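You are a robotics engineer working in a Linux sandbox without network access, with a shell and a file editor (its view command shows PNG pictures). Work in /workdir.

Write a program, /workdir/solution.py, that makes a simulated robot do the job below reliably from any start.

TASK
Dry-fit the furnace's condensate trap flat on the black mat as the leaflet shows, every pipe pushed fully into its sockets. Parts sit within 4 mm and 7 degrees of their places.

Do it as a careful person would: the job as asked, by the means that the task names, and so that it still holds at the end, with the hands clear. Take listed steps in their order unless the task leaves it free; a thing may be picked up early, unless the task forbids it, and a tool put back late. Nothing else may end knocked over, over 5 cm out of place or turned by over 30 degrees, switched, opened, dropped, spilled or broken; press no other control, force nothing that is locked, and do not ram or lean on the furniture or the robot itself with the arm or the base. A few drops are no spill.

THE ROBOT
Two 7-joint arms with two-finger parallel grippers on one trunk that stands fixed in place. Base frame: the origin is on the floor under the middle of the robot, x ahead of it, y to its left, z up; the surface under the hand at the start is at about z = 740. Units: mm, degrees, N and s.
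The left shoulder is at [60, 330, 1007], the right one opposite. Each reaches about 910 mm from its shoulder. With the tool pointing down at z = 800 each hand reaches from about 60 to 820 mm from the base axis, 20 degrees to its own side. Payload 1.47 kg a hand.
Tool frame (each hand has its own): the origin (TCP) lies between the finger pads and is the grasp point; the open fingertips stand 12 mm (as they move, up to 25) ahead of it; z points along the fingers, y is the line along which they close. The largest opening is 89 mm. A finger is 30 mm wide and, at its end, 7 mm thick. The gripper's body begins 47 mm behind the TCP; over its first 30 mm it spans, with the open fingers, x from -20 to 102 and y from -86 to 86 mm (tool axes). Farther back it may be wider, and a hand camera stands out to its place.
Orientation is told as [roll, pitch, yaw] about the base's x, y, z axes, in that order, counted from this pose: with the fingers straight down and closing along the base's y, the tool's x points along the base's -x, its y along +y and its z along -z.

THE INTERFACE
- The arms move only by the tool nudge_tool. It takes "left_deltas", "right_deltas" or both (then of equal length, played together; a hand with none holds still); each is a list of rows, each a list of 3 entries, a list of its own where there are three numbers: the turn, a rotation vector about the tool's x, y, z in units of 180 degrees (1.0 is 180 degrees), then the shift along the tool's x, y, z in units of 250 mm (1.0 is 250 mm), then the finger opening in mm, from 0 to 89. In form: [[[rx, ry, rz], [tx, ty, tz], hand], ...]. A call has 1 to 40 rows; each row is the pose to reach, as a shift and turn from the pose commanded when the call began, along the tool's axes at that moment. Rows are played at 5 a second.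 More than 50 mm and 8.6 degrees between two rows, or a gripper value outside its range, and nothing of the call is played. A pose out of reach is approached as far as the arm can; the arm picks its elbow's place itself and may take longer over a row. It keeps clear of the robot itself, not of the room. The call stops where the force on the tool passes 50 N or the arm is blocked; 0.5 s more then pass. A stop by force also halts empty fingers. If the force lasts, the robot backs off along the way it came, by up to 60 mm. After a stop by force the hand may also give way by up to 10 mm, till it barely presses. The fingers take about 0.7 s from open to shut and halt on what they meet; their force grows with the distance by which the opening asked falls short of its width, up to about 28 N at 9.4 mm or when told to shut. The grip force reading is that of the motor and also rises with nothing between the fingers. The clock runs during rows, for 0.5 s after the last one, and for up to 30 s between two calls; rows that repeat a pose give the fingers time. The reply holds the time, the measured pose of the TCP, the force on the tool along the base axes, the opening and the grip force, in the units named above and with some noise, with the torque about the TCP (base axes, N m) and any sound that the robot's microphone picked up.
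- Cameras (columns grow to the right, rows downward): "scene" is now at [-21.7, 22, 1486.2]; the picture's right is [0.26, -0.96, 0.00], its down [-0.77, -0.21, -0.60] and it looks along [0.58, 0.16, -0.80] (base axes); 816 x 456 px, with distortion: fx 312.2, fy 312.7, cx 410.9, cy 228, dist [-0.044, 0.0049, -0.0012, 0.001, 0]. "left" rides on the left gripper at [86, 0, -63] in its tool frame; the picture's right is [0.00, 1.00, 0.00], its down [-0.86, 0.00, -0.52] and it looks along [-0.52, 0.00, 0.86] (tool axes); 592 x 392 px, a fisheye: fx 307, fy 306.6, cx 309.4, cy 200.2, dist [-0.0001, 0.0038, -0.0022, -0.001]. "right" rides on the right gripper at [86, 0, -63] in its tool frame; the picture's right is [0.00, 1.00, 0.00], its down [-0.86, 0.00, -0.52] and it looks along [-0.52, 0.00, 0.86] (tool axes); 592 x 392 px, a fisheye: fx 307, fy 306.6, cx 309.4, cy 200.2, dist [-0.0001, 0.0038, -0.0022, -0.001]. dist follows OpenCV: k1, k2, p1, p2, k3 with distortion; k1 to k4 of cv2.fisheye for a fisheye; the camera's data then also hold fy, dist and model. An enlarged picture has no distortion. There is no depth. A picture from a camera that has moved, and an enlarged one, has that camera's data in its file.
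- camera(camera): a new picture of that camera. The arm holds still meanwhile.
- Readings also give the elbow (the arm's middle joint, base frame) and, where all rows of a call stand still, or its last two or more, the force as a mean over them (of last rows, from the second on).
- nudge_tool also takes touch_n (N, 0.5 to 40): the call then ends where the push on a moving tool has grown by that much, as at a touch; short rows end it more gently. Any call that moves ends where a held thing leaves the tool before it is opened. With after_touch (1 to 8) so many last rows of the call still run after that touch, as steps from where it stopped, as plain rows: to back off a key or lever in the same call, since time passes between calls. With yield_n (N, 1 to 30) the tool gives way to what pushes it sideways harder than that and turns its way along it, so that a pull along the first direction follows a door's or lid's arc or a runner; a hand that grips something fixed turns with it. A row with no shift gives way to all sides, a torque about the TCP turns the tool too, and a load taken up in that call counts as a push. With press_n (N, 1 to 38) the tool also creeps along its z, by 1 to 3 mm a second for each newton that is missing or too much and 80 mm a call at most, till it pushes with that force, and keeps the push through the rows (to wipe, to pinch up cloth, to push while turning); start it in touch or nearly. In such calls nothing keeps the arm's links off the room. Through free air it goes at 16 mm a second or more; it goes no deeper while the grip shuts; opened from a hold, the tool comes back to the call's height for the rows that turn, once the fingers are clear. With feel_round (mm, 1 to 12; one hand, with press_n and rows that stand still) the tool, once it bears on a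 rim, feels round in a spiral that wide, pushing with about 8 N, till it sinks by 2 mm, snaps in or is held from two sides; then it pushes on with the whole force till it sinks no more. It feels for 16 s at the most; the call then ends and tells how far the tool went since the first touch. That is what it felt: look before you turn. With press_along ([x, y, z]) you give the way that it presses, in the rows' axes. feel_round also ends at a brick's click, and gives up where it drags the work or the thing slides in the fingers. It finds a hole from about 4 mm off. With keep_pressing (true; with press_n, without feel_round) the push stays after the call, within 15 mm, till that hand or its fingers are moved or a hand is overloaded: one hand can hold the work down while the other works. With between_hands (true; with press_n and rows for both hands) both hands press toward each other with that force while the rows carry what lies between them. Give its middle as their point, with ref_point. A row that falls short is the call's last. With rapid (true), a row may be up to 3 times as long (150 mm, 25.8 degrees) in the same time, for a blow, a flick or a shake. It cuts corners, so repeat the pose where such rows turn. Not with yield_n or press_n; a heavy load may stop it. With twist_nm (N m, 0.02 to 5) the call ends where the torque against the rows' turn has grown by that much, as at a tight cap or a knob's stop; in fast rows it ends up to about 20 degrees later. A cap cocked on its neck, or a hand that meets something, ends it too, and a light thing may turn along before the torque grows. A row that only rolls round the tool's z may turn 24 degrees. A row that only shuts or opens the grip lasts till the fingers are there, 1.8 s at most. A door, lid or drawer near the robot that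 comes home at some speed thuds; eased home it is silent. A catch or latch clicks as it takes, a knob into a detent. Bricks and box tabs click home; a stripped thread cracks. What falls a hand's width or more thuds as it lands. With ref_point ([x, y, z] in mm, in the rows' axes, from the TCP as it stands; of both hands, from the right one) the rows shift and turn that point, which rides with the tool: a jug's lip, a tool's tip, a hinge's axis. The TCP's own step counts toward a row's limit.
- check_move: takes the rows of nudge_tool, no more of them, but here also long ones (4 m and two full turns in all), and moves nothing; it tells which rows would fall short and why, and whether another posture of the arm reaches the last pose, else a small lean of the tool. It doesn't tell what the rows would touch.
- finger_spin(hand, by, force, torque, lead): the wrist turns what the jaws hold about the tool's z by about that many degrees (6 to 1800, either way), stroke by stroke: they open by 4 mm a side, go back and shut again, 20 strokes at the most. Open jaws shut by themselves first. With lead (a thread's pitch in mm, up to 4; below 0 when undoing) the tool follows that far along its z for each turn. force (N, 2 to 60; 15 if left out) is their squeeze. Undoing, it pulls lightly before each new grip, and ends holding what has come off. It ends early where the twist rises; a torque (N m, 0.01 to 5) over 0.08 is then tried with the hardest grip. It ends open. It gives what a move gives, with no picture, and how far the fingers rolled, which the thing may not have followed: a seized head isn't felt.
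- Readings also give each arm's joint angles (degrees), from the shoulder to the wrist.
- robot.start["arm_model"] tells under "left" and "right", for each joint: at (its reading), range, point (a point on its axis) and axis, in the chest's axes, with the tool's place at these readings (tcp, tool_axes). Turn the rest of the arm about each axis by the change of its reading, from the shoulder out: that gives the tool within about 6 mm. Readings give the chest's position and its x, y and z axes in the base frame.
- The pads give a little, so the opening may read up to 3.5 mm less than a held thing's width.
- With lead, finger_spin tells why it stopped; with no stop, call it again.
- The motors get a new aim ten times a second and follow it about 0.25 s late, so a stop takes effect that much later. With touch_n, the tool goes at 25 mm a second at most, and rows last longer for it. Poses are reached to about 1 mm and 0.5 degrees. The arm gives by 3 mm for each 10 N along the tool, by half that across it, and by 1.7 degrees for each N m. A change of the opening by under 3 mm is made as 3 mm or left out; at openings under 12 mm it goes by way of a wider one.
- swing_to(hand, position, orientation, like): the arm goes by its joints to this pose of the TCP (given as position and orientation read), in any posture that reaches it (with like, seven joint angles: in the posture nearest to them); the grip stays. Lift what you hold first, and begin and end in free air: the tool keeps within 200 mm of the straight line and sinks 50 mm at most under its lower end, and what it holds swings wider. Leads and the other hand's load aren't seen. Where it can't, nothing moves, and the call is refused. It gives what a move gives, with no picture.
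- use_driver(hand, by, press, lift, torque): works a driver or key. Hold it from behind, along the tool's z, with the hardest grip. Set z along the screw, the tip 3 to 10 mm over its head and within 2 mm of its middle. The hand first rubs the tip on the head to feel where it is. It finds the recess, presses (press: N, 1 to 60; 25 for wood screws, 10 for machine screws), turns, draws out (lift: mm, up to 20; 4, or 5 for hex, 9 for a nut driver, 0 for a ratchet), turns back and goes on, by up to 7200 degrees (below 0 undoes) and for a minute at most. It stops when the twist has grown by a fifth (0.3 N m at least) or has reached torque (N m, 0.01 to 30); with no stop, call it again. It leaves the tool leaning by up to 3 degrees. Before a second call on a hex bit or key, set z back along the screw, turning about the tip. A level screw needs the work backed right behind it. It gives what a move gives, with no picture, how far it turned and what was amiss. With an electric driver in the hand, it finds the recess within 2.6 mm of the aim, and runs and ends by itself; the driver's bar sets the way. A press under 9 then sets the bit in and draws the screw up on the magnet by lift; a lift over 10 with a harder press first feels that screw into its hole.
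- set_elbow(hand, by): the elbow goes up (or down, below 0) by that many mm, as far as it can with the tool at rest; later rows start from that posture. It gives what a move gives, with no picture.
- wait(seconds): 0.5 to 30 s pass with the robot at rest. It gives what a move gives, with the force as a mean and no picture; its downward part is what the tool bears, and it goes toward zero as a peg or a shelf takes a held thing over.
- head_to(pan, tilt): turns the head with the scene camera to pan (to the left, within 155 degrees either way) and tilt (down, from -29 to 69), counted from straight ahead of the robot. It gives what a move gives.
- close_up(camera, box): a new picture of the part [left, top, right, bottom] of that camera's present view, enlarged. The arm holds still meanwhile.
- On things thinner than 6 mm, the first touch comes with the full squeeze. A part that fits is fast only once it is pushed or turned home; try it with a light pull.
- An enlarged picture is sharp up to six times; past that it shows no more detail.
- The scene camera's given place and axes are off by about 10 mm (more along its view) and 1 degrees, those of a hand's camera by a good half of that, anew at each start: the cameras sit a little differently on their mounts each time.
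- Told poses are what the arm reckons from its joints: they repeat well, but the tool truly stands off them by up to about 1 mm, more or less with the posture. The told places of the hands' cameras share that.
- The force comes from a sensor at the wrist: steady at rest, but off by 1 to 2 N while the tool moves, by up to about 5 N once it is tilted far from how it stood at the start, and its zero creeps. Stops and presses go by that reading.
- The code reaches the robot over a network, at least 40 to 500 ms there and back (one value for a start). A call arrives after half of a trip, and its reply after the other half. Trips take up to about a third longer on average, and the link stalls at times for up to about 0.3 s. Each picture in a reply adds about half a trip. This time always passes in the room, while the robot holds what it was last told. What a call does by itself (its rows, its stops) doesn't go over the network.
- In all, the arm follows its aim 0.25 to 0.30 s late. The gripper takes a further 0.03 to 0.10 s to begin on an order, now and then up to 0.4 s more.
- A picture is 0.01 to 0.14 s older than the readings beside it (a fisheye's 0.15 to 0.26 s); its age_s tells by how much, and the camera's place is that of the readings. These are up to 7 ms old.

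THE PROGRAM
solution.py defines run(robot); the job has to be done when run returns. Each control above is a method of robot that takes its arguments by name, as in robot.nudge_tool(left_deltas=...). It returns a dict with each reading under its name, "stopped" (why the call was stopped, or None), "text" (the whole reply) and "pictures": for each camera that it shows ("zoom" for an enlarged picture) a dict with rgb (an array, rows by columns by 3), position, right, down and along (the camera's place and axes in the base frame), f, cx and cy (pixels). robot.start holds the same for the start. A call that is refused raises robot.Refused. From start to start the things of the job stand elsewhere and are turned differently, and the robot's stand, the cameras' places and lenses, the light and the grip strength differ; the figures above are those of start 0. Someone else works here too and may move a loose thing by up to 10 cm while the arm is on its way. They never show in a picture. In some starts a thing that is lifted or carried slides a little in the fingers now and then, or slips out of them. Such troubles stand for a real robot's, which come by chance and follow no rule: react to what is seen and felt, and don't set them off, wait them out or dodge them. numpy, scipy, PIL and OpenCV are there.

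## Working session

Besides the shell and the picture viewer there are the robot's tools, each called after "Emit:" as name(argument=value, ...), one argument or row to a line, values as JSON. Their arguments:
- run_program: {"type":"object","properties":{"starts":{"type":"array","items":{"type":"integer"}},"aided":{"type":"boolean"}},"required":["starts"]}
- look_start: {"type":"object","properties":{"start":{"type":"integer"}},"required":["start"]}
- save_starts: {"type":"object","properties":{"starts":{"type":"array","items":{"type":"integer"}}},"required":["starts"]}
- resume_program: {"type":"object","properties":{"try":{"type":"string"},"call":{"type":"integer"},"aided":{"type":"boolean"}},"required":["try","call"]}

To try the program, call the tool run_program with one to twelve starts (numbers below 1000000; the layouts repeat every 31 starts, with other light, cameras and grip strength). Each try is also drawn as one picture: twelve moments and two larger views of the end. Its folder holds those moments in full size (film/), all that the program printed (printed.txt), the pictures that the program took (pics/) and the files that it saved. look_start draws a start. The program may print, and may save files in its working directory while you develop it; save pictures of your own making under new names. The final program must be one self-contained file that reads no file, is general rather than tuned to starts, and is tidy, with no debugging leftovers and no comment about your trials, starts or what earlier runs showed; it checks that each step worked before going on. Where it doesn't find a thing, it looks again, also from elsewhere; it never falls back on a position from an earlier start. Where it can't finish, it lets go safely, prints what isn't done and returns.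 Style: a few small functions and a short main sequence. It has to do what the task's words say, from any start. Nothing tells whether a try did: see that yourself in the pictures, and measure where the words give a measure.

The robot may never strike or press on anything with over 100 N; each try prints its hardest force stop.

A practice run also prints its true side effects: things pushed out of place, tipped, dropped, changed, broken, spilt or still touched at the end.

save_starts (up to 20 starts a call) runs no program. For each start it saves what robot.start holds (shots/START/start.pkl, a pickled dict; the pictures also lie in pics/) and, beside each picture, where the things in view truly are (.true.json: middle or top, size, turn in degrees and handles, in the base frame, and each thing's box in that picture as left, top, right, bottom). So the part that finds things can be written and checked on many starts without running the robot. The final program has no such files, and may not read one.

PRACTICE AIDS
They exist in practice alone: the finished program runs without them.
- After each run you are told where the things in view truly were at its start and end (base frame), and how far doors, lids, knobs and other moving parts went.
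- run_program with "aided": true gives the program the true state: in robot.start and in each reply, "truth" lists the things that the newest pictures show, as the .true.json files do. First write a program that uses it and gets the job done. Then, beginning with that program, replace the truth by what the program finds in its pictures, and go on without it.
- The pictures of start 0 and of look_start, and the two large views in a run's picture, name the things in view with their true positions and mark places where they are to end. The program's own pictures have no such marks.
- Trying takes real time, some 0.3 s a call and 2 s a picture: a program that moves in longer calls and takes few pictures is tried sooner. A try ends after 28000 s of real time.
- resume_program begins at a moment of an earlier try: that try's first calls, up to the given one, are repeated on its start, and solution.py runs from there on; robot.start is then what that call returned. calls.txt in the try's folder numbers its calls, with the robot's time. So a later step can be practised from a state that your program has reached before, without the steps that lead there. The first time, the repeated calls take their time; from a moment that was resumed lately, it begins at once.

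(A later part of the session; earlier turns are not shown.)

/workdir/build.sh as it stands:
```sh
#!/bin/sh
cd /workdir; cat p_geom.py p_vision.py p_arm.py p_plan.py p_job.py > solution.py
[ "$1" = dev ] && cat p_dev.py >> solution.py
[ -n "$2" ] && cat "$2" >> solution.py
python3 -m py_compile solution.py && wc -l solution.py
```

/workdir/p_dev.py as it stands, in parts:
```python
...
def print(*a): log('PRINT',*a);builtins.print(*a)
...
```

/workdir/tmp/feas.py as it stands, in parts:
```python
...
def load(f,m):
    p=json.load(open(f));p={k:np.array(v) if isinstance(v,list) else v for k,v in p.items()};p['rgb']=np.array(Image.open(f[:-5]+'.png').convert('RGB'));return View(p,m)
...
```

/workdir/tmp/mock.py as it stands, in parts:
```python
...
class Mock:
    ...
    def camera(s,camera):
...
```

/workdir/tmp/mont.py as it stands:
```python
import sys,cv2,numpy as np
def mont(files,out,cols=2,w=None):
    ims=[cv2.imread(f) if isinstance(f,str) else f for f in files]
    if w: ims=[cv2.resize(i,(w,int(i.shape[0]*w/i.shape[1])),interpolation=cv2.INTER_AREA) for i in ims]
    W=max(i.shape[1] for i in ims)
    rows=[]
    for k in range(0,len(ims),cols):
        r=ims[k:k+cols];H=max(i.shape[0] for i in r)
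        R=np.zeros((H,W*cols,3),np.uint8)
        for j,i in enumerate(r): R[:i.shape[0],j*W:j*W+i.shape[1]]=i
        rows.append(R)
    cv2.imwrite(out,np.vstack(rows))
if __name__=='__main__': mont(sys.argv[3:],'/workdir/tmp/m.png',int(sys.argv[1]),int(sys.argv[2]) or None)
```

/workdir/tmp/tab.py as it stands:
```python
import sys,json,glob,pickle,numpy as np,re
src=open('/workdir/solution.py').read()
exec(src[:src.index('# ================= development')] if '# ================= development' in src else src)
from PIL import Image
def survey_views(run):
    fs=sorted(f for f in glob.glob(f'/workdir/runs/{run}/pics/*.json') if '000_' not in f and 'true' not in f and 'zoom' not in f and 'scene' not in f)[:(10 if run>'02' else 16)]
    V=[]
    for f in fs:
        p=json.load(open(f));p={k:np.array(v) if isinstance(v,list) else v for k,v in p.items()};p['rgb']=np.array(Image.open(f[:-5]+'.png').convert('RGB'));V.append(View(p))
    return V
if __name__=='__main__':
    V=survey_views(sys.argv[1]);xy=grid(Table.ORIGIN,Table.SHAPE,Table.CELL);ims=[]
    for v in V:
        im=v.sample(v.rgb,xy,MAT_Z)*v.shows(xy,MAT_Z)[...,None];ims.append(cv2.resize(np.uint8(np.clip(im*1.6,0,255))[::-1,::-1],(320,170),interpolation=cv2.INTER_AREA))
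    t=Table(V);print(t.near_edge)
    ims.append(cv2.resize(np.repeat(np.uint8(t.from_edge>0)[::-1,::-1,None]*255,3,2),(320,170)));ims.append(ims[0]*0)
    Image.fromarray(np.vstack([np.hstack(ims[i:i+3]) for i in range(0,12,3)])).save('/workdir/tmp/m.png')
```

```bash
cd /workdir && cat tmp/show.py; echo == 1; awk -F'[][ ]' '$2>=75 && $2<=125' runs/028_start1/log.txt | cut -c1-190; echo ...; awk -F'[][ ]' '$2>=185 && $2<=206' runs/028_start1/log.txt | cut -c1-190; echo ...;  awk -F'[][ ]' '$2>=712 && $2<=760' runs/028_start1/log.txt | cut -c1-190
```

```text
"""show.py RUN n[:x,y[,half]] ... : logged views (crop round a base-frame point)"""
import sys,pickle
sys.path.insert(0,'/workdir/tmp')
from tab import *
from mont import mont
V={v['n']:v for v in pickle.load(open(f'/workdir/runs/{sys.argv[1]}/views.pkl','rb'))}
ims=[]
for a in sys.argv[2:]:
    n,*c=a.split(':');v=V[min(V,key=lambda k:abs(k-int(n)))];im=np.ascontiguousarray(v['picture']['rgb'][:,:,::-1])
    if c:
        c=list(map(float,c[0].split(',')));h=int(c[2]) if len(c)>2 else 100
        col,row=View(v['picture'],v['mounting']).pixels(np.array(c[:2]),AXIS_Z)
        im=cv2.resize(cv2.getRectSubPix(im,(2*h,2*h),(float(col),float(row))),(400,400),interpolation=cv2.INTER_CUBIC)
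    cv2.putText(im,str(v['n']),(4,16),0,.6,(0,255,0),1);ims.append(im)
mont(ims,'/workdir/tmp/m.png',3 if ims[0].shape[1]==400 else 2)
== 1
[75 t220]  examine l long pipe [451.7 471.6  17.3]  s0.99 err[-0.3 -0.4  0.3] z753.0 tilt90
[75 t220]  carry l long pipe  w 26 [451.7 471.6 767.5  17.3   0. ] -> [435.8  45.8 767.5  -0.    0. ]
[77 t224]   confirm l long pipe lean 0 slant 35 d [-0.2  0.7 -0. ] s0.98 m322 p0 err[-0.3 -0.4  0.3] z753.0 tilt90
[93 t254]   measure l H228 trap [548.4  45.8  -0.2] | 0:-0.0,0.0,0.0 1:29.2,-0.1,0.0
[93 t254]      TRUE worst 0.0 G-frame 0.0 frame err [ 0.4  0.5 -0.2] | 0:-0.0,0.0,0 1:29.0,-0.3,0z753
[95 t258]   confirm l long pipe lean 16 slant 49 d [-1.1 -1.4 -2.4] s0.04 m-518 p0 err[ 54.1 -66.9  58.8] z753.0 tilt90
[95 t258] TROUBLE in push_home the long pipe has moved
[97 t265] SEARCH ()
[119 t312]  found 13 loose 2 laid
[119 t312] STEP 1 long pipe
[119 t312]  joint l (180, 16, 180, -9)
[121 t345] TROUBLE in measure the long pipe was not where it had been
[122 t351] SEARCH ()
...
[186 t504]   push_home ok
[189 t508]   measure l H336 trap [548.   46.1  -0.9] | 0:0.0,0.0,0.0 1:-0.6,-0.8,0.5
[189 t508]      TRUE worst 0.1 G-frame 0.7 frame err [ 1.1  0.9 -0.2] | 0:0.1,0.1,-0 1:-0.1,-0.1,-1z755
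[191 t513]   measure l H228 trap [548.   45.8  -0.9] | 0:-0.0,0.0,0.0 1:-0.6,-0.6,0.4
[191 t513]      TRUE worst 0.1 G-frame 0.7 frame err [ 1.1  0.7 -0.3] | 0:0.1,0.1,-0 1:-0.1,-0.1,-1z755
[191 t513] STEP 2 elbow
[191 t513]  joint l (180, 16, 180, 0)
[191 t513] STEP 1 long pipe
[191 t513]  joint l (180, 16, 0, -9)
[193 t516]   measure l H229 trap [547.9  46.   -1. ] | 0:-0.0,0.0,0.0 1:-0.7,-0.6,0.4
[193 t516]      TRUE worst 0.1 G-frame 0.7 frame err [ 1.   0.8 -0.3] | 0:0.1,0.1,-0 1:-0.1,-0.1,-1z755
[195 t523]  examine l elbow [418.6 200.4 165.4]  s1.00 err[ 0.8  1.3 -0.6] z757.0 tilt0
[195 t523]  carry l elbow  w 33 [384.7 209.2 767.  345.4   0. ] -> [353.4  14.3 767.   89.    0. ]
[197 t526]   confirm l elbow lean 0 slant 22 d [0.1 0.1 0.4] s1.00 m261 p0 err[ 0.8  1.3 -0.6] z757.0 tilt0
[204 t539]   reply: stopped in row 1 (left hand): the force on the tool changed by as much as was asked; the commanded pose now lies on the row's line, as far along as the tool got
[204 t539] TROUBLE in carry the left hand met something on its way down
[206 t544]   reply: stopped in row 1 (left hand): the force on the tool changed by as much as was asked; the commanded pose now lies on the row's line, as far along as the tool got
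...
[720 t1631]   reply: stopped in row 6 (left hand): the held thing left the tool; the commanded pose is now the measured one
[720 t1631] TROUBLE in carry the left hand was stopped: stopped in row 6 (left hand): the held thing left the tool; the commanded pose is now the measured one
[722 t1635] SEARCH ()
[744 t1682]  found 4 loose 10 laid
[744 t1682] STEP 10 short pipe
[744 t1682]  joint r (0, 0, 0, 0)
[756 t1736] TROUBLE in examine the short pipe is not where it was
[757 t1741] SEARCH ()
```

```bash
cd /workdir && echo == 11; awk -F'[][ ]' '$2>=108 && $2<=200' runs/028_start11/log.txt | cut -c1-170; echo ...; awk -F'[][ ]' '$2>=310 && $2<=346' runs/028_start11/log.txt | cut -c1-170; echo ...;  awk -F'[][ ]' '$2>=720 && $2<=766' runs/028_start11/log.txt | cut -c1-170; for k in 0 2 4 5 6 8 13 15; do echo == $k; grep "TROUBLE\|INSPECT\|LEVEL\|SHOVE" runs/028_start$k/log.txt | cut -c1-110; done
```

```text
== 11
[108 t282]  examine r elbow [ 721.2 -126.8  207.1]  s0.99 err[-0.1 -0.9  0.1] z757.0 tilt0
[108 t282]  carry r elbow  w 33 [ 690.  -142.8  767.   387.1    0. ] -> [403.7  12.4 767.   89.6   0. ]
[110 t285]   confirm r elbow lean 0 slant 23 d [0.5 0.2 0.2] s0.99 m256 p0 err[-0.1 -0.9  0.1] z757.0 tilt0
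[117 t297]   reply: stopped in row 1 (right hand): the force on the tool changed by as much as was asked; the commanded pose now lies on the row's line, as far along as t
[117 t297] TROUBLE in carry the right hand met something on its way down
[119 t301]   reply: stopped in row 1 (right hand): the force on the tool changed by as much as was asked; the commanded pose now lies on the row's line, as far along as t
[121 t306] SEARCH ()
[143 t351]  LEVEL [ 685.9 -116. ]
[145 t382]  carry r adapter pitch -90 w 33 [ 676.4 -112.   770.6  491.9   20. ] -> [ 616.7 -175.1  772.4  446.9  -50. ]
[153 t400]   reply: stopped in row 1 (right hand): the force on the tool changed by as much as was asked; the commanded pose now lies on the row's line, as far along as t
[153 t400] TROUBLE in carry the right hand met something on its way down
[159 t413] SEARCH ()
[181 t457]  LEVEL [ 684.3 -116.1]
[183 t491]  carry r adapter pitch -90 w 33 [ 701.  -142.2  770.6  493.6   20. ] -> [ 598.  -141.   772.4  493.6  -50. ]
[198 t525]   levelled [('adapter', -90)]
[198 t525]  found 12 loose 2 laid
[198 t525] STEP 2 elbow
[198 t525]  joint r (180, 16, 0, 0)
[198 t525] STEP 1 long pipe
[198 t525]  joint l (180, 16, 0, 0)
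...
[314 t754]   push_home ok
[317 t758]   measure r H345 trap [597.6  44.5   0.1] | 0:-0.1,-0.0,0.6 1:-0.1,-0.3,-0.1 2:0.1,0.0,-0.1 3:1.5,-0.3,0.9
[317 t758]      TRUE worst 0.5 G-frame 2.3 frame err [ 0.6 -0.8 -0.2] | 0:-0.1,-0.0,1 1:0.1,0.1,-0z756 2:-0.2,0.3,-0 3:0.4,0.3,1z756
[319 t764]   measure r H187 trap [597.3  44.3   0.3] | 1:-0.1,-0.1,-0.4 2:0.1,0.1,0.5 3:0.5,-0.3,0.2
[319 t764]      TRUE worst 0.5 G-frame 2.3 frame err [ 0.2 -1.  -0. ] | 0:-0.1,-0.0,1 1:0.1,0.1,-0z756 2:-0.2,0.3,-0 3:0.4,0.3,1z756
[319 t764] STEP 4 elbow
[319 t764]  joint r (180, 16, 0, 9)
[319 t764] STEP 3 short pipe
[319 t764]  joint r (180, 16, 0, 9)
[321 t768]   measure r H186 trap [597.2  44.5   0.4] | 1:-0.0,-0.3,-0.4 2:0.0,0.1,0.5 3:0.6,-0.3,0.1
[321 t768]      TRUE worst 0.5 G-frame 2.3 frame err [ 0.2 -0.8  0. ] | 0:-0.1,-0.0,1 1:0.1,0.1,-0z756 2:-0.2,0.3,-0 3:0.4,0.3,1z756
[321 t768] SEARCH ()
[344 t817]  found 9 loose 4 laid
[344 t817] TROUBLE in join the elbow is not to be seen
[344 t817] SEARCH ()
...
[720 t1726]   confirm l medium pipe lean -10 slant 29 d [ 1.  -0.1  0. ] s0.90 m180 p0 err[-1.1  0.5 -0.4] z753.0 tilt90
[736 t1749]   measure l H172 trap [596.6  46.3   0.8] | 0:0.3,-1.0,-0.5 6:-0.1,-0.2,0.2 7:-0.4,-0.7,1.1 8:30.4,0.5,0.1
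[736 t1749]      TRUE worst 1.5 G-frame 1.6 frame err [-0.8  0.4  0. ] | 0:-0.5,-0.6,-1 1:-0.6,0.1,-1z756 2:0.1,0.9,-1 3:-0.2,0.1,-1z756 4:-0.3,0.2,0 5:-0.6,-0.4,0z756 6:
[738 t1752]   confirm l medium pipe lean -8 slant 35 d [-7.4  0.   0. ] s0.91 m162 p0 err[-0.7  0.6 -0.1] z753.0 tilt90
[738 t1752] TROUBLE in push_home the medium pipe has moved
[739 t1756] SEARCH ()
[761 t1802]  found 5 loose 9 laid
[761 t1802] STEP 8 medium pipe
[761 t1802]  joint l (180, -8, 0, 0)
[763 t1836]   measure l H172 trap [596.8  46.4   0.7] | 0:0.1,-0.8,0.0 6:-0.3,-0.2,0.4 7:-0.3,-0.7,1.0 8:30.3,0.3,0.2
[763 t1836]      TRUE worst 1.5 G-frame 1.6 frame err [-0.6  0.5 -0.1] | 0:-0.5,-0.6,-1 1:-0.6,0.1,-1z756 2:0.1,0.9,-1 3:-0.2,0.1,-1z756 4:-0.3,0.2,0 5:-0.6,-0.4,0z756 6:
[765 t1839]   confirm l medium pipe lean -8 slant 35 d [-7.3 -0.3  0. ] s0.89 m151 p0 err[-0.8  0.8 -0.1] z753.0 tilt90
[765 t1839] TROUBLE in push_home the medium pipe has moved
[766 t1843] SEARCH ()
== 0
[202 t493] TROUBLE in carry the short pipe has moved
[992 t2179] INSPECT {0: 3.1, 4: 1.9, 8: 2.6, 11: 3.0, 12: 2.6, 13: 1.0}
[1006 t2213] INSPECT {0: 1.5, 4: 1.7, 8: 2.2, 11: 1.0, 12: 1.3, 13: 1.3}
[1031 t2268] INSPECT {0: 1.5, 4: 0.6, 8: 0.9, 11: 0.7, 12: 1.8, 13: 1.6}
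== 2
[888 t1982] INSPECT {0: 1.0, 4: 0.3, 8: 0.6, 11: 1.0, 12: 1.0, 13: 0.3}
== 4
[51 t172] TROUBLE in carry the left hand was stopped: stopped in row 3 (left hand): the held thing left the to
[117 t318] TROUBLE in carry the long pipe has moved
[153 t416] TROUBLE in carry the left hand met something on its way down
[235 t606] TROUBLE in carry the right hand was stopped: stopped in row 4 (right hand): the held thing left the
[385 t920] TROUBLE in carry the right hand met something on its way down
[412 t978]  LEVEL [677.9 -30.4]
[670 t1498] TROUBLE in push_home what the right hand holds has caught
[812 t1795] TROUBLE in carry the left hand met something on its way down
[920 t2027] TROUBLE in carry the left hand was stopped: stopped in row 7 (left hand): the held thing left the 
[1024 t2258] TROUBLE in carry the right hand was stopped: stopped in row 5 (right hand): the held thing left t
[1061 t2356] TROUBLE in carry the right hand was stopped: stopped in row 1 (right hand): the held thing left t
[1358 t2933] INSPECT {0: 1.3, 4: 0.8, 8: 0.8, 11: 1.0, 12: 0.9, 13: 1.7}
== 5
[939 t1980] INSPECT {0: 0.4, 4: 1.0, 8: 1.5, 11: 1.0, 12: 0.5, 13: 0.6}
== 6
[1038 t2308] INSPECT {0: 1.2, 4: 1.4, 8: 2.4, 11: 1.8, 12: 0.5, 13: 0.2}
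[1059 t2357] INSPECT {0: 1.5, 4: 0.7, 8: 1.0, 11: 2.3, 12: 1.6, 13: 2.0}
[1082 t2409] INSPECT {0: 0.7, 4: 1.0, 8: 1.1, 11: 0.4, 12: 1.4, 13: 1.6}
== 8
[1007 t2022] INSPECT {0: 1.6, 4: 1.0, 8: 1.0, 11: 2.0, 12: 1.0, 13: 1.4}
== 13
[905 t1791] INSPECT {0: 1.7, 4: 1.7, 8: 4.3, 11: 0.8, 12: 0.6, 13: 0.9}
[928 t1832] INSPECT {0: 1.7, 4: 1.6, 8: 0.5, 11: 0.8, 12: 0.7, 13: 2.0}
== 15
[911 t1874] TROUBLE in join the barb has tipped
[935 t1930]  LEVEL [ 499.2 -153. ]
[1028 t2138] INSPECT {0: 1.7, 4: 1.9, 8: 1.1, 11: 1.0, 12: 1.2, 13: 0.5}
```

```bash
cd /workdir && t(){ awk -v a=$2 -v b=$3 '$1>=a && $1<=b' runs/028_start$1/trace.txt | sed 's/|.*//' | cut -c1-170; echo; }; t 1 199 208; t 11 112 120; t 4 149 154; t 4 381 388; t 4 808 813; t 14 271 278; sed -n '/^def carry/,/^def /p;/^def lower/,/^def /p' old/v024/p_job.py; grep -c "met something" runs/024_start*/log.txt | tr '\n' ' '
```

```text
199 530.6 l 2 [385.0, 209.0, 767.2] [-0.3, 0.1, 165.0] F [-0.2, 0.0, -0.4] M [0.01, -0.01, 0.0] o 45.2 0.0 
200 532.1 l 2 [384.7, 209.0, 767.0] [-0.3, 0.1, 165.0] F [-0.4, 0.5, 0.0] M [-0.05, -0.02, 0.0] o 33.2 27.8 
201 533.4 l 3 [384.5, 209.2, 811.6] [0.0, -0.1, 165.6] F [-0.3, 0.2, -0.1] M [-0.01, -0.02, 0.0] o 33.5 0.9 
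202 535.5 l 7 [369.0, 112.1, 811.6] [0.3, 0.1, -144.5] F [0.2, 0.2, -0.7] M [-0.03, 0.05, -0.01] o 33.5 27.9 
203 537.9 l 8 [353.4, 13.9, 812.3] [-0.2, 0.2, -90.9] F [-0.2, 0.3, -1.2] M [-0.04, 0.0, 0.0] o 33.2 28.0 
204 539.1 l 1 [353.0, 12.4, 810.6] [-0.2, 0.0, -91.1] F [-0.5, 0.6, -0.9] M [-0.08, -0.05, 0.01] o 33.2 27.7 
205 542.7 l 14 [383.8, 211.0, 812.7] [-0.3, -0.2, 165.7] F [0.0, 0.3, -0.7] M [-0.04, 0.03, -0.01] o 33.2 27.9 
206 543.9 l 2 [384.5, 211.6, 809.4] [-0.2, -0.2, 165.8] F [0.0, 0.6, -1.0] M [-0.08, 0.02, 0.0] o 33.2 28.1 
207 545.2 l 2 [384.6, 211.3, 809.5] [-0.2, -0.2, 165.7] F [0.0, 0.4, -0.3] M [-0.05, 0.02, 0.0] o 46.5 0.0 
208 546.5 r 2 [381.2, -422.1, 998.6] [-0.4, 0.1, -179.8] F [-0.1, 0.3, 0.6] M [-0.06, -0.02, 0.01] o 27.2 0.1 

112 288.6 r 2 [690.1, -142.4, 767.0] [0.0, 0.2, -152.9] F [-0.2, -0.1, 0.4] M [0.02, -0.04, 0.0] o 45.3 0.0 
113 289.9 r 2 [689.7, -142.6, 766.2] [0.0, 0.1, -152.9] F [-0.2, -0.2, 0.1] M [0.04, -0.02, 0.0] o 32.7 27.8 
114 291.1 r 3 [689.6, -142.8, 813.2] [0.0, 0.1, -152.9] F [-0.2, -0.1, -0.5] M [0.02, -0.02, 0.0] o 32.7 27.7 
115 293.3 r 8 [457.5, -274.9, 813.0] [0.0, -0.2, -144.6] F [-0.2, 0.1, -0.3] M [0.0, -0.04, 0.01] o 33.6 27.5 
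116 295.7 r 9 [402.9, 12.5, 811.8] [0.1, -0.2, -90.6] F [-0.4, -1.7, 2.6] M [-0.05, -0.1, -0.04] o 33.3 28.1 
117 297.0 r 1 [402.0, 16.1, 810.3] [0.1, 0.4, -90.2] F [-0.2, -0.1, -0.3] M [0.03, -0.03, 0.0] o 33.3 27.9 
118 299.6 r 10 [690.2, -144.0, 812.8] [-0.1, 0.0, -152.9] F [-0.5, 0.2, -0.2] M [-0.01, -0.07, 0.0] o 33.3 27.7 
119 300.9 r 2 [690.4, -143.6, 809.6] [0.0, 0.1, -152.9] F [0.0, -0.2, 0.3] M [0.04, -0.08, 0.01] o 32.7 27.7 
120 302.1 r 2 [690.4, -143.6, 809.5] [0.0, 0.1, -152.9] F [-0.2, -0.2, 0.0] M [0.05, -0.03, 0.0] o 45.3 0.0 

149 407.6 l 2 [498.8, 455.3, 767.0] [0.1, -0.2, 176.9] F [0.3, 0.1, 0.2] M [-0.01, 0.0, 0.01] o 26.1 28.3 
150 408.8 l 3 [499.2, 455.8, 813.0] [0.0, -0.2, 177.0] F [0.2, -0.2, -0.5] M [0.02, 0.06, 0.01] o 26.1 27.6 
151 410.4 l 5 [407.2, 459.1, 811.8] [0.0, 0.2, -150.3] F [0.1, -0.2, -0.3] M [0.02, 0.04, 0.0] o 26.1 28.1 
152 413.5 l 12 [436.1, 42.4, 813.5] [0.0, -0.1, -179.6] F [0.0, 0.0, -0.1] M [-0.02, 0.03, 0.0] o 26.1 28.1 
153 416.2 l 2 [435.5, 45.0, 773.5] [0.1, -0.1, 179.9] F [-0.7, 0.8, 3.5] M [0.08, 0.36, -0.06] o 26.1 28.0 
154 417.4 l 2 [435.5, 44.9, 773.5] [0.1, -0.1, 179.9] F [0.1, 0.0, 0.2] M [-0.01, 0.04, 0.01] o 39.3 0.0 

381 913.7 r 2 [680.2, -55.9, 766.9] [0.2, 0.1, 79.5] F [0.4, 0.0, -0.1] M [0.0, 0.06, -0.01] o 32.7 28.0 
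382 914.9 r 3 [680.1, -55.4, 811.1] [0.3, 0.1, 79.6] F [0.3, 0.2, 0.1] M [-0.03, 0.05, -0.01] o 32.7 27.6 
383 917.0 r 7 [550.0, -66.3, 812.5] [-0.2, 0.2, 128.1] F [0.3, 0.1, 0.0] M [-0.01, 0.03, 0.0] o 33.3 27.9 
384 919.0 r 7 [417.9, -76.4, 811.7] [-0.1, -0.1, 179.4] F [0.2, 0.0, 0.1] M [-0.01, 0.02, -0.01] o 33.3 27.7 
385 920.2 r 1 [422.2, -76.4, 810.1] [0.0, -0.2, 179.3] F [0.2, 0.3, -0.5] M [-0.05, 0.02, -0.01] o 33.3 27.4 
386 923.8 r 14 [679.7, -55.9, 812.5] [0.0, -0.3, 79.6] F [0.5, 0.5, 0.2] M [-0.08, 0.07, 0.0] o 33.3 28.0 
387 925.0 r 2 [679.3, -55.6, 807.9] [0.0, -0.4, 79.6] F [0.7, 0.0, -0.1] M [0.04, 0.06, 0.0] o 33.3 27.8 
388 926.2 r 2 [679.3, -55.7, 807.9] [0.0, -0.3, 79.6] F [0.3, 0.0, -0.1] M [0.0, 0.04, 0.0] o 46.5 0.1 

808 1789.4 l 2 [610.6, 393.1, 767.9] [-0.1, -0.1, 162.2] F [0.2, -0.1, -0.1] M [-0.02, 0.01, -0.01] o 26.1 27.4 
809 1790.8 l 3 [610.0, 394.0, 812.6] [-0.1, -0.1, 162.2] F [0.0, -0.1, -0.3] M [0.01, -0.02, 0.0] o 26.1 27.7 
810 1792.5 l 5 [578.6, 257.1, 812.5] [0.1, 0.3, 126.7] F [0.3, 0.0, -0.2] M [-0.02, 0.02, -0.01] o 26.1 28.0 
811 1794.2 l 5 [547.1, 122.3, 812.8] [0.0, -0.2, 90.1] F [0.2, 0.0, -0.1] M [0.0, 0.01, -0.02] o 26.1 0.1 
812 1794.7 l 1 [546.7, 121.2, 811.0] [0.0, -0.1, 90.1] F [0.3, 0.0, -0.1] M [-0.01, 0.01, 0.0] o 13.5 0.0 
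813 1795.9 l 2 [546.7, 121.3, 811.0] [0.0, -0.1, 90.1] F [0.3, 0.0, 0.0] M [-0.01, 0.01, 0.0] o 26.7 0.1 

271 613.1 l 2 [692.8, 256.7, 767.5] [-0.1, 0.1, -131.0] F [-0.1, -0.2, -0.1] M [0.04, -0.01, 0.0] o 32.9 28.5 
272 614.4 l 3 [693.0, 256.8, 811.2] [-0.2, 0.0, -131.0] F [-0.2, 0.0, -0.7] M [-0.01, 0.0, -0.01] o 33.6 0.5 
273 616.6 l 8 [627.2, 1.6, 812.5] [0.3, 0.1, -157.0] F [0.0, 0.4, -0.5] M [-0.06, -0.01, 0.0] o 33.2 28.4 
274 618.9 l 8 [379.8, -71.7, 812.8] [0.1, -0.1, 178.0] F [0.4, 0.5, -0.8] M [-0.06, 0.05, -0.01] o 33.2 27.8 
275 620.4 l 2 [384.5, -75.2, 808.2] [0.1, 0.2, 177.9] F [0.0, -0.3, -0.4] M [0.03, 0.0, 0.0] o 33.2 28.0 
276 623.6 l 13 [692.1, 257.0, 813.1] [-0.1, 0.0, -131.0] F [0.1, -0.4, -0.6] M [0.05, -0.01, -0.01] o 33.2 27.7 
277 625.1 l 2 [692.4, 256.9, 804.5] [-0.1, 0.1, -131.1] F [-0.1, -0.4, 0.0] M [0.06, -0.01, 0.0] o 33.6 28.3 
278 626.4 l 2 [692.3, 256.9, 804.7] [-0.1, 0.1, -131.1] F [0.0, -0.1, -0.2] M [0.01, 0.0, 0.0] o 46.0 0.1 

def lower(hand, pose):
    """Come down on a pose from above, slowly enough to stop at anything in the way."""
    hand.move(pose, touch_n=12)
    if hand.read("position")[2] - pose[2] > 4:
        raise Trouble(f"the {hand.name} hand met something on its way down")
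    hand.trim(pose)


def look(cell, hand, spot, heading, height=CLOSE_UP, aside=25.0, swings=range(-165, 181, 15)):
def carry(cell, part, goal, way):
    hand = way.hand
    park(cell, cell.partner(hand))
    stops = detour(cell.table, way, cell.table.room(cell.others(part))), raised(way.place, LIFT)
    take(cell, hand, way.pick, way.width)
    hand.move(raised(way.pick, LIFT), step=20)
    for stop in stops:
        travel(cell, hand, stop, step=35)
    lower(hand, raised(way.place, 0.5))
    if not hand.holds(way.width):
        raise Trouble(f"the {part.kind} slipped out")
    part.pose = goal.copy()
    release(hand)
    hand.move(raised(way.place, LIFT), step=25)


def route(cell, part, goals):
runs/024_start0/log.txt:0 runs/024_start1/log.txt:0 runs/024_start11/log.txt:0 runs/024_start12/log.txt:0 runs/024_start13/log.txt:0 runs/024_start14/log.txt:0 runs/024_start15/log.txt:1 runs/024_start3/log.txt:0 runs/024_start5/log.txt:0 runs/024_start7/log.txt:0 runs/024_start8/log.txt:1 runs/024_start9/log.txt:0 
```

```bash
cd /workdir && diff old/v024/p_arm.py p_arm.py; grep -n "def elbow" -A6 old/v024/p_geom.py; sed -n '/^def travel/,/^def /p;/^def take/,/^def /p;/^def let_go/,/^def /p' old/v024/p_job.py; for r in 023 024 026 027 028; do echo "$r: $(cat runs/${r}_start*/log.txt | grep -c 'force on the tool changed') stops, $(cat runs/${r}_start*/log.txt | grep -c ' carry [lr] elbow') elbow carries,  $(cat runs/${r}_start*/log.txt | grep -c ' carry [lr] ') carries"; done; grep -B3 "force on the tool changed" runs/02[34]_start*/log.txt | grep "carry [lr]\|changed" | cut -c1-120
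```

```text
97:def elbow():
98-    bend = [ring(10 - 10 * unit(a), a + 90, 16) for a in range(0, 91, 15)]
99-    bend = np.vstack(bend + [ring((17, 0), 0, 16), ring((0, 17), 90, 16)])
100-    return Kind([bend, barrel(0, 17, 36), barrel(90, 17, 36)], FITTING_R, "white", 360,
101-                [(35, 0, 90, 33), (0, 35, 0, 33)], 35)
102-
103-
def travel(cell, hand, goal, **options):
    """Go to a pose above the parts, round the leaflet if it is in the way."""
    rise(hand)
    start = hand.pose()
    for limit in (np.inf, *range(800, 399, -50)):
        route = [start, *(np.r_[min(pose[0], limit), pose[1:]] for pose in (start, goal)), goal]
        if all(cell.table.headroom(pose) > 4 for pose in hand.between(*route[1:3], 20)[:-1]):
            break
    stops = [pose for before, pose in zip(route, route[1:]) if not np.array_equal(before, pose)]
    hand.move(*stops or [goal], **options)


def beside(cell, hand, pose):
def take(cell, hand, pose, width):
    travel(cell, hand, raised(pose, LIFT), opening=min(width + 12, 89))
    lower(hand, pose)
    hand.source = pose
    hand.set_opening(width - 12)
    if not hand.holds(width):
        raise Trouble(f"the {hand.name} hand did not get a grip")


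def release(hand):
def let_go(cell):
    """Put back whatever is carried, open both hands and take them away."""
    for hand in cell.hands:
        if hand.read("gripper_force") > 8 and hand.read("opening") > 20 and hand.pose()[2] > hand.source[2] + 8:
            travel(cell, hand, raised(hand.source, LIFT), step=35)
            hand.move(hand.source, touch_n=6)
        if 0 < hand.opening < 89:
            release(hand)
    for hand in cell.hands:
        park(cell, hand)


def build(cell):
023: 5 stops, 25 elbow carries,  164 carries
024: 1 stops, 33 elbow carries,  206 carries
026: 33 stops, 0 elbow carries,  31 carries
027: 1 stops, 12 elbow carries,  109 carries
028: 11 stops, 36 elbow carries,  192 carries
runs/023_start2/log.txt-[59 t179]  carry l long pipe w 26 [502.9 402.  767.5   6.4   0. ] -> [479.1  44.2 767.5   0.4   
runs/023_start2/log.txt:[84 t231]   reply: stopped in row 2 (left hand): the force on the tool changed by as much as was
runs/023_start8/log.txt-[1151 t2358]  carry l short pipe w 26 [477.4  48.4 767.5   2.3   0. ] -> [417.5 200.  767.5   2.
runs/023_start8/log.txt:[1158 t2370]   reply: stopped in row 1 (left hand): the force on the tool changed by as much as 
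runs/023_start8/log.txt:[1161 t2375]   reply: stopped in row 2 (left hand): the force on the tool changed by as much as 
runs/023_start8/log.txt-[1230 t2538]  carry l short pipe w 26 [446.5  55.1 767.5  -3.5   0. ] -> [417.5 200.  767.5  -3.
runs/023_start8/log.txt:[1241 t2556]   reply: stopped in row 1 (left hand): the force on the tool changed by as much as 
runs/023_start8/log.txt:[1244 t2561]   reply: stopped in row 1 (left hand): the force on the tool changed by as much as 
runs/024_start8/log.txt-[129 t304]  carry r elbow w 33 [467.9 -95.3 767.  320.9   0. ] -> [351.2  12.2 767.   88.9   0. 
runs/024_start8/log.txt:[131 t307]   reply: stopped in row 2 (right hand): the force on the tool changed by as much as w
```

```bash
cd /workdir && sed -n '112,120p' runs/028_start11/calls.txt | cut -c1-120; cat > tmp/x5.py <<'E'

def run(robot):
    for cam in ('right','left','scene'):
        r=robot.camera(camera=cam)
        for t in r.get('truth') or []:
            if 'elbow' in t['name']: builtins.print(cam,t['name'],t['centre'],t['tilt'],t['yaw'],t.get('size'))
    builtins.print(r['right_position'],r['left_position'])
E
./build.sh dev tmp/x5.py
```

```text
112 288.6 s nudge_tool
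113 289.9 s nudge_tool
114 291.1 s nudge_tool
115 293.3 s nudge_tool
116 295.7 s nudge_tool
117 297.0 s nudge_tool
118 299.6 s nudge_tool
119 300.9 s nudge_tool
120 302.1 s nudge_tool
1551 solution.py
```

Emit:
resume_program(
  try="028_start11",
  call=115,
  aided=true,
)

```text
start 11: the program crashed; ended at 294 s after 3 calls; force stops 0; side effects: ct elbow0 is still touched; picture: runs/029_start11/film.png
truly, at the start (base frame, mm): grey trap tee middle [683.0, 31.0, 757.0], turned 69.0 degrees; long drain pipe middle [479.0, 364.0, 753.0], turned -88.0 degrees; trap elbow middle [717.0, -139.0, 757.0], turned -153.0 degrees; short drain pipe middle [652.0, 165.0, 753.0], turned -52.0 degrees; trap elbow middle [603.0, -278.0, 757.0], turned 91.0 degrees; medium drain pipe middle [550.0, 311.0, 753.0], turned -88.0 degrees; white trap tee middle [481.0, -62.0, 757.0], turned -138.0 degrees; medium drain pipe middle [555.0, 207.0, 753.0], turned -114.0 degrees; short drain pipe middle [648.0, 273.0, 753.0], turned -81.0 degrees; hose barb middle [496.0, -327.0, 757.0], turned -123.0 degrees; short drain pipe middle [671.0, 398.0, 753.0], turned -110.0 degrees; cleanout cap middle [747.0, -245.0, 757.0], turned -94.0 degrees; short drain pipe middle [774.0, 153.0, 753.0], turned 14.0 degrees; threaded adapter middle [637.0, -404.0, 757.0], turned -112.0 degrees
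truly, at the end (base frame, mm): grey trap tee middle [599.0, 55.0, 757.0], turned 90.0 degrees; long drain pipe middle [516.0, 46.0, 755.0], turned -90.0 degrees; trap elbow middle [475.0, -272.0, 768.0], turned -123.0 degrees; short drain pipe middle [652.0, 165.0, 753.0], turned -52.0 degrees; trap elbow middle [603.0, -278.0, 757.0], turned 91.0 degrees; medium drain pipe middle [550.0, 311.0, 753.0], turned -88.0 degrees; white trap tee middle [481.0, -62.0, 757.0], turned -138.0 degrees; medium drain pipe middle [555.0, 207.0, 753.0], turned -114.0 degrees; short drain pipe middle [648.0, 273.0, 753.0], turned -81.0 degrees; hose barb middle [496.0, -327.0, 757.0], turned -123.0 degrees; short drain pipe middle [671.0, 398.0, 753.0], turned -110.0 degrees; cleanout cap middle [747.0, -245.0, 757.0], turned -94.0 degrees; short drain pipe middle [774.0, 153.0, 753.0], turned 14.0 degrees; threaded adapter middle [637.0, -404.0, 757.0], turned -112.0 degrees
right trap elbow [475.0, -272.0, 768.0] 83 -123.0 [53.0, 53.0, 33.0]
right trap elbow [603.0, -278.0, 757.0] 0 91.0 [53.0, 53.0, 33.0]
left trap elbow [475.0, -272.0, 768.0] 83 -123.0 [53.0, 53.0, 33.0]
left trap elbow [603.0, -278.0, 757.0] 0 91.0 [53.0, 53.0, 33.0]
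scene trap elbow [475.0, -272.0, 768.0] 83 -123.0 [53.0, 53.0, 33.0]
scene trap elbow [603.0, -278.0, 757.0] 0 91.0 [53.0, 53.0, 33.0]
Traceback (most recent call last):
  File "solution.py", line 1551, in run
    builtins.print(r['right_position'],r['left_position'])
                   ~^^^^^^^^^^^^^^^^^^
KeyError: 'right_position'
```

```bash
cd /workdir && ./build.sh dev; python3 - <<'E'
import pickle
for k,lo,hi in((1,744,757),(10,370,380),(11,195,200)):
    for v in pickle.load(open(f'runs/028_start{k}/views.pkl','rb')):
        if lo<=v['n']<=hi: print(k,v['n'],v['picture']['position'].round(),[(a,b.round().tolist()) for a,b in v['loose'] if a in(('short pipe',) if k==1 else('elbow','adapter'))],[(t['centre'],t['tilt'],t['yaw']) for t in v['truth'] if ('short' if k==1 else 'elbow') in t['name']][-3:])
E
python3 tmp/show.py 028_start1 746 748 750 752; cp tmp/m.png tmp/m1.png; python3 tmp/show.py 028_start10 375:484,-195,80 377:484,-195,50 379:484,-195,50
```

```text
1544 solution.py
1 746 [703. 291. 937.] [('short pipe', [680.0, 281.0, 21.0])] [([546.0, 92.0, 756.0], 88, 180.0), ([679.0, 281.0, 753.0], 90, -69.0), ([507.0, -102.0, 755.0], 93, 62.0)]
1 748 [ 703.  291. 1097.] [] [([546.0, 92.0, 756.0], 88, 180.0), ([679.0, 281.0, 753.0], 90, -69.0), ([507.0, -102.0, 755.0], 93, 62.0)]
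1 750 [704. 291. 938.] [('short pipe', [680.0, 281.0, 21.0])] [([546.0, 92.0, 756.0], 88, 180.0), ([679.0, 281.0, 753.0], 90, -69.0), ([507.0, -102.0, 755.0], 93, 62.0)]
1 752 [ 703.  291. 1097.] [] [([546.0, 92.0, 756.0], 88, 180.0), ([679.0, 281.0, 753.0], 90, -69.0), ([507.0, -102.0, 755.0], 93, 62.0)]
1 754 [703. 291. 938.] [('short pipe', [679.0, 281.0, 21.0])] [([546.0, 92.0, 756.0], 88, 180.0), ([679.0, 281.0, 753.0], 90, -69.0), ([507.0, -102.0, 755.0], 93, 62.0)]
1 756 [ 703.  291. 1097.] [] [([546.0, 92.0, 756.0], 88, 180.0), ([679.0, 281.0, 753.0], 90, -69.0), ([507.0, -102.0, 755.0], 93, 62.0)]
10 375 [382. -16. 935.] [('adapter', [735.0, -398.0, 68.0]), ('elbow', [496.0, -199.0, 126.0])] [([484.0, -195.0, 759.0], 149, -135.0), ([392.0, 42.0, 757.0], 180, -1.0)]
10 377 [ 481. -180.  935.] [('adapter', [735.0, -398.0, 68.0]), ('elbow', [496.0, -199.0, 126.0])] [([484.0, -195.0, 759.0], 149, -135.0), ([392.0, 42.0, 757.0], 180, -1.0)]
10 379 [ 481. -180. 1095.] [('adapter', [735.0, -398.0, 68.0])] [([484.0, -195.0, 759.0], 149, -135.0), ([392.0, 42.0, 757.0], 180, -1.0)]
11 198 [ 613. -131.  936.] [('elbow', [613.0, -289.0, 90.0]), ('adapter', [633.0, -415.0, 67.0]), ('adapter', [588.0, -130.0, 314.0]), ('adapter', [681.0, -118.0, 2.0])] [([569.0, -109.0, 762.0], 90, 134.0), ([603.0, -278.0, 757.0], 0, 91.0)]
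```

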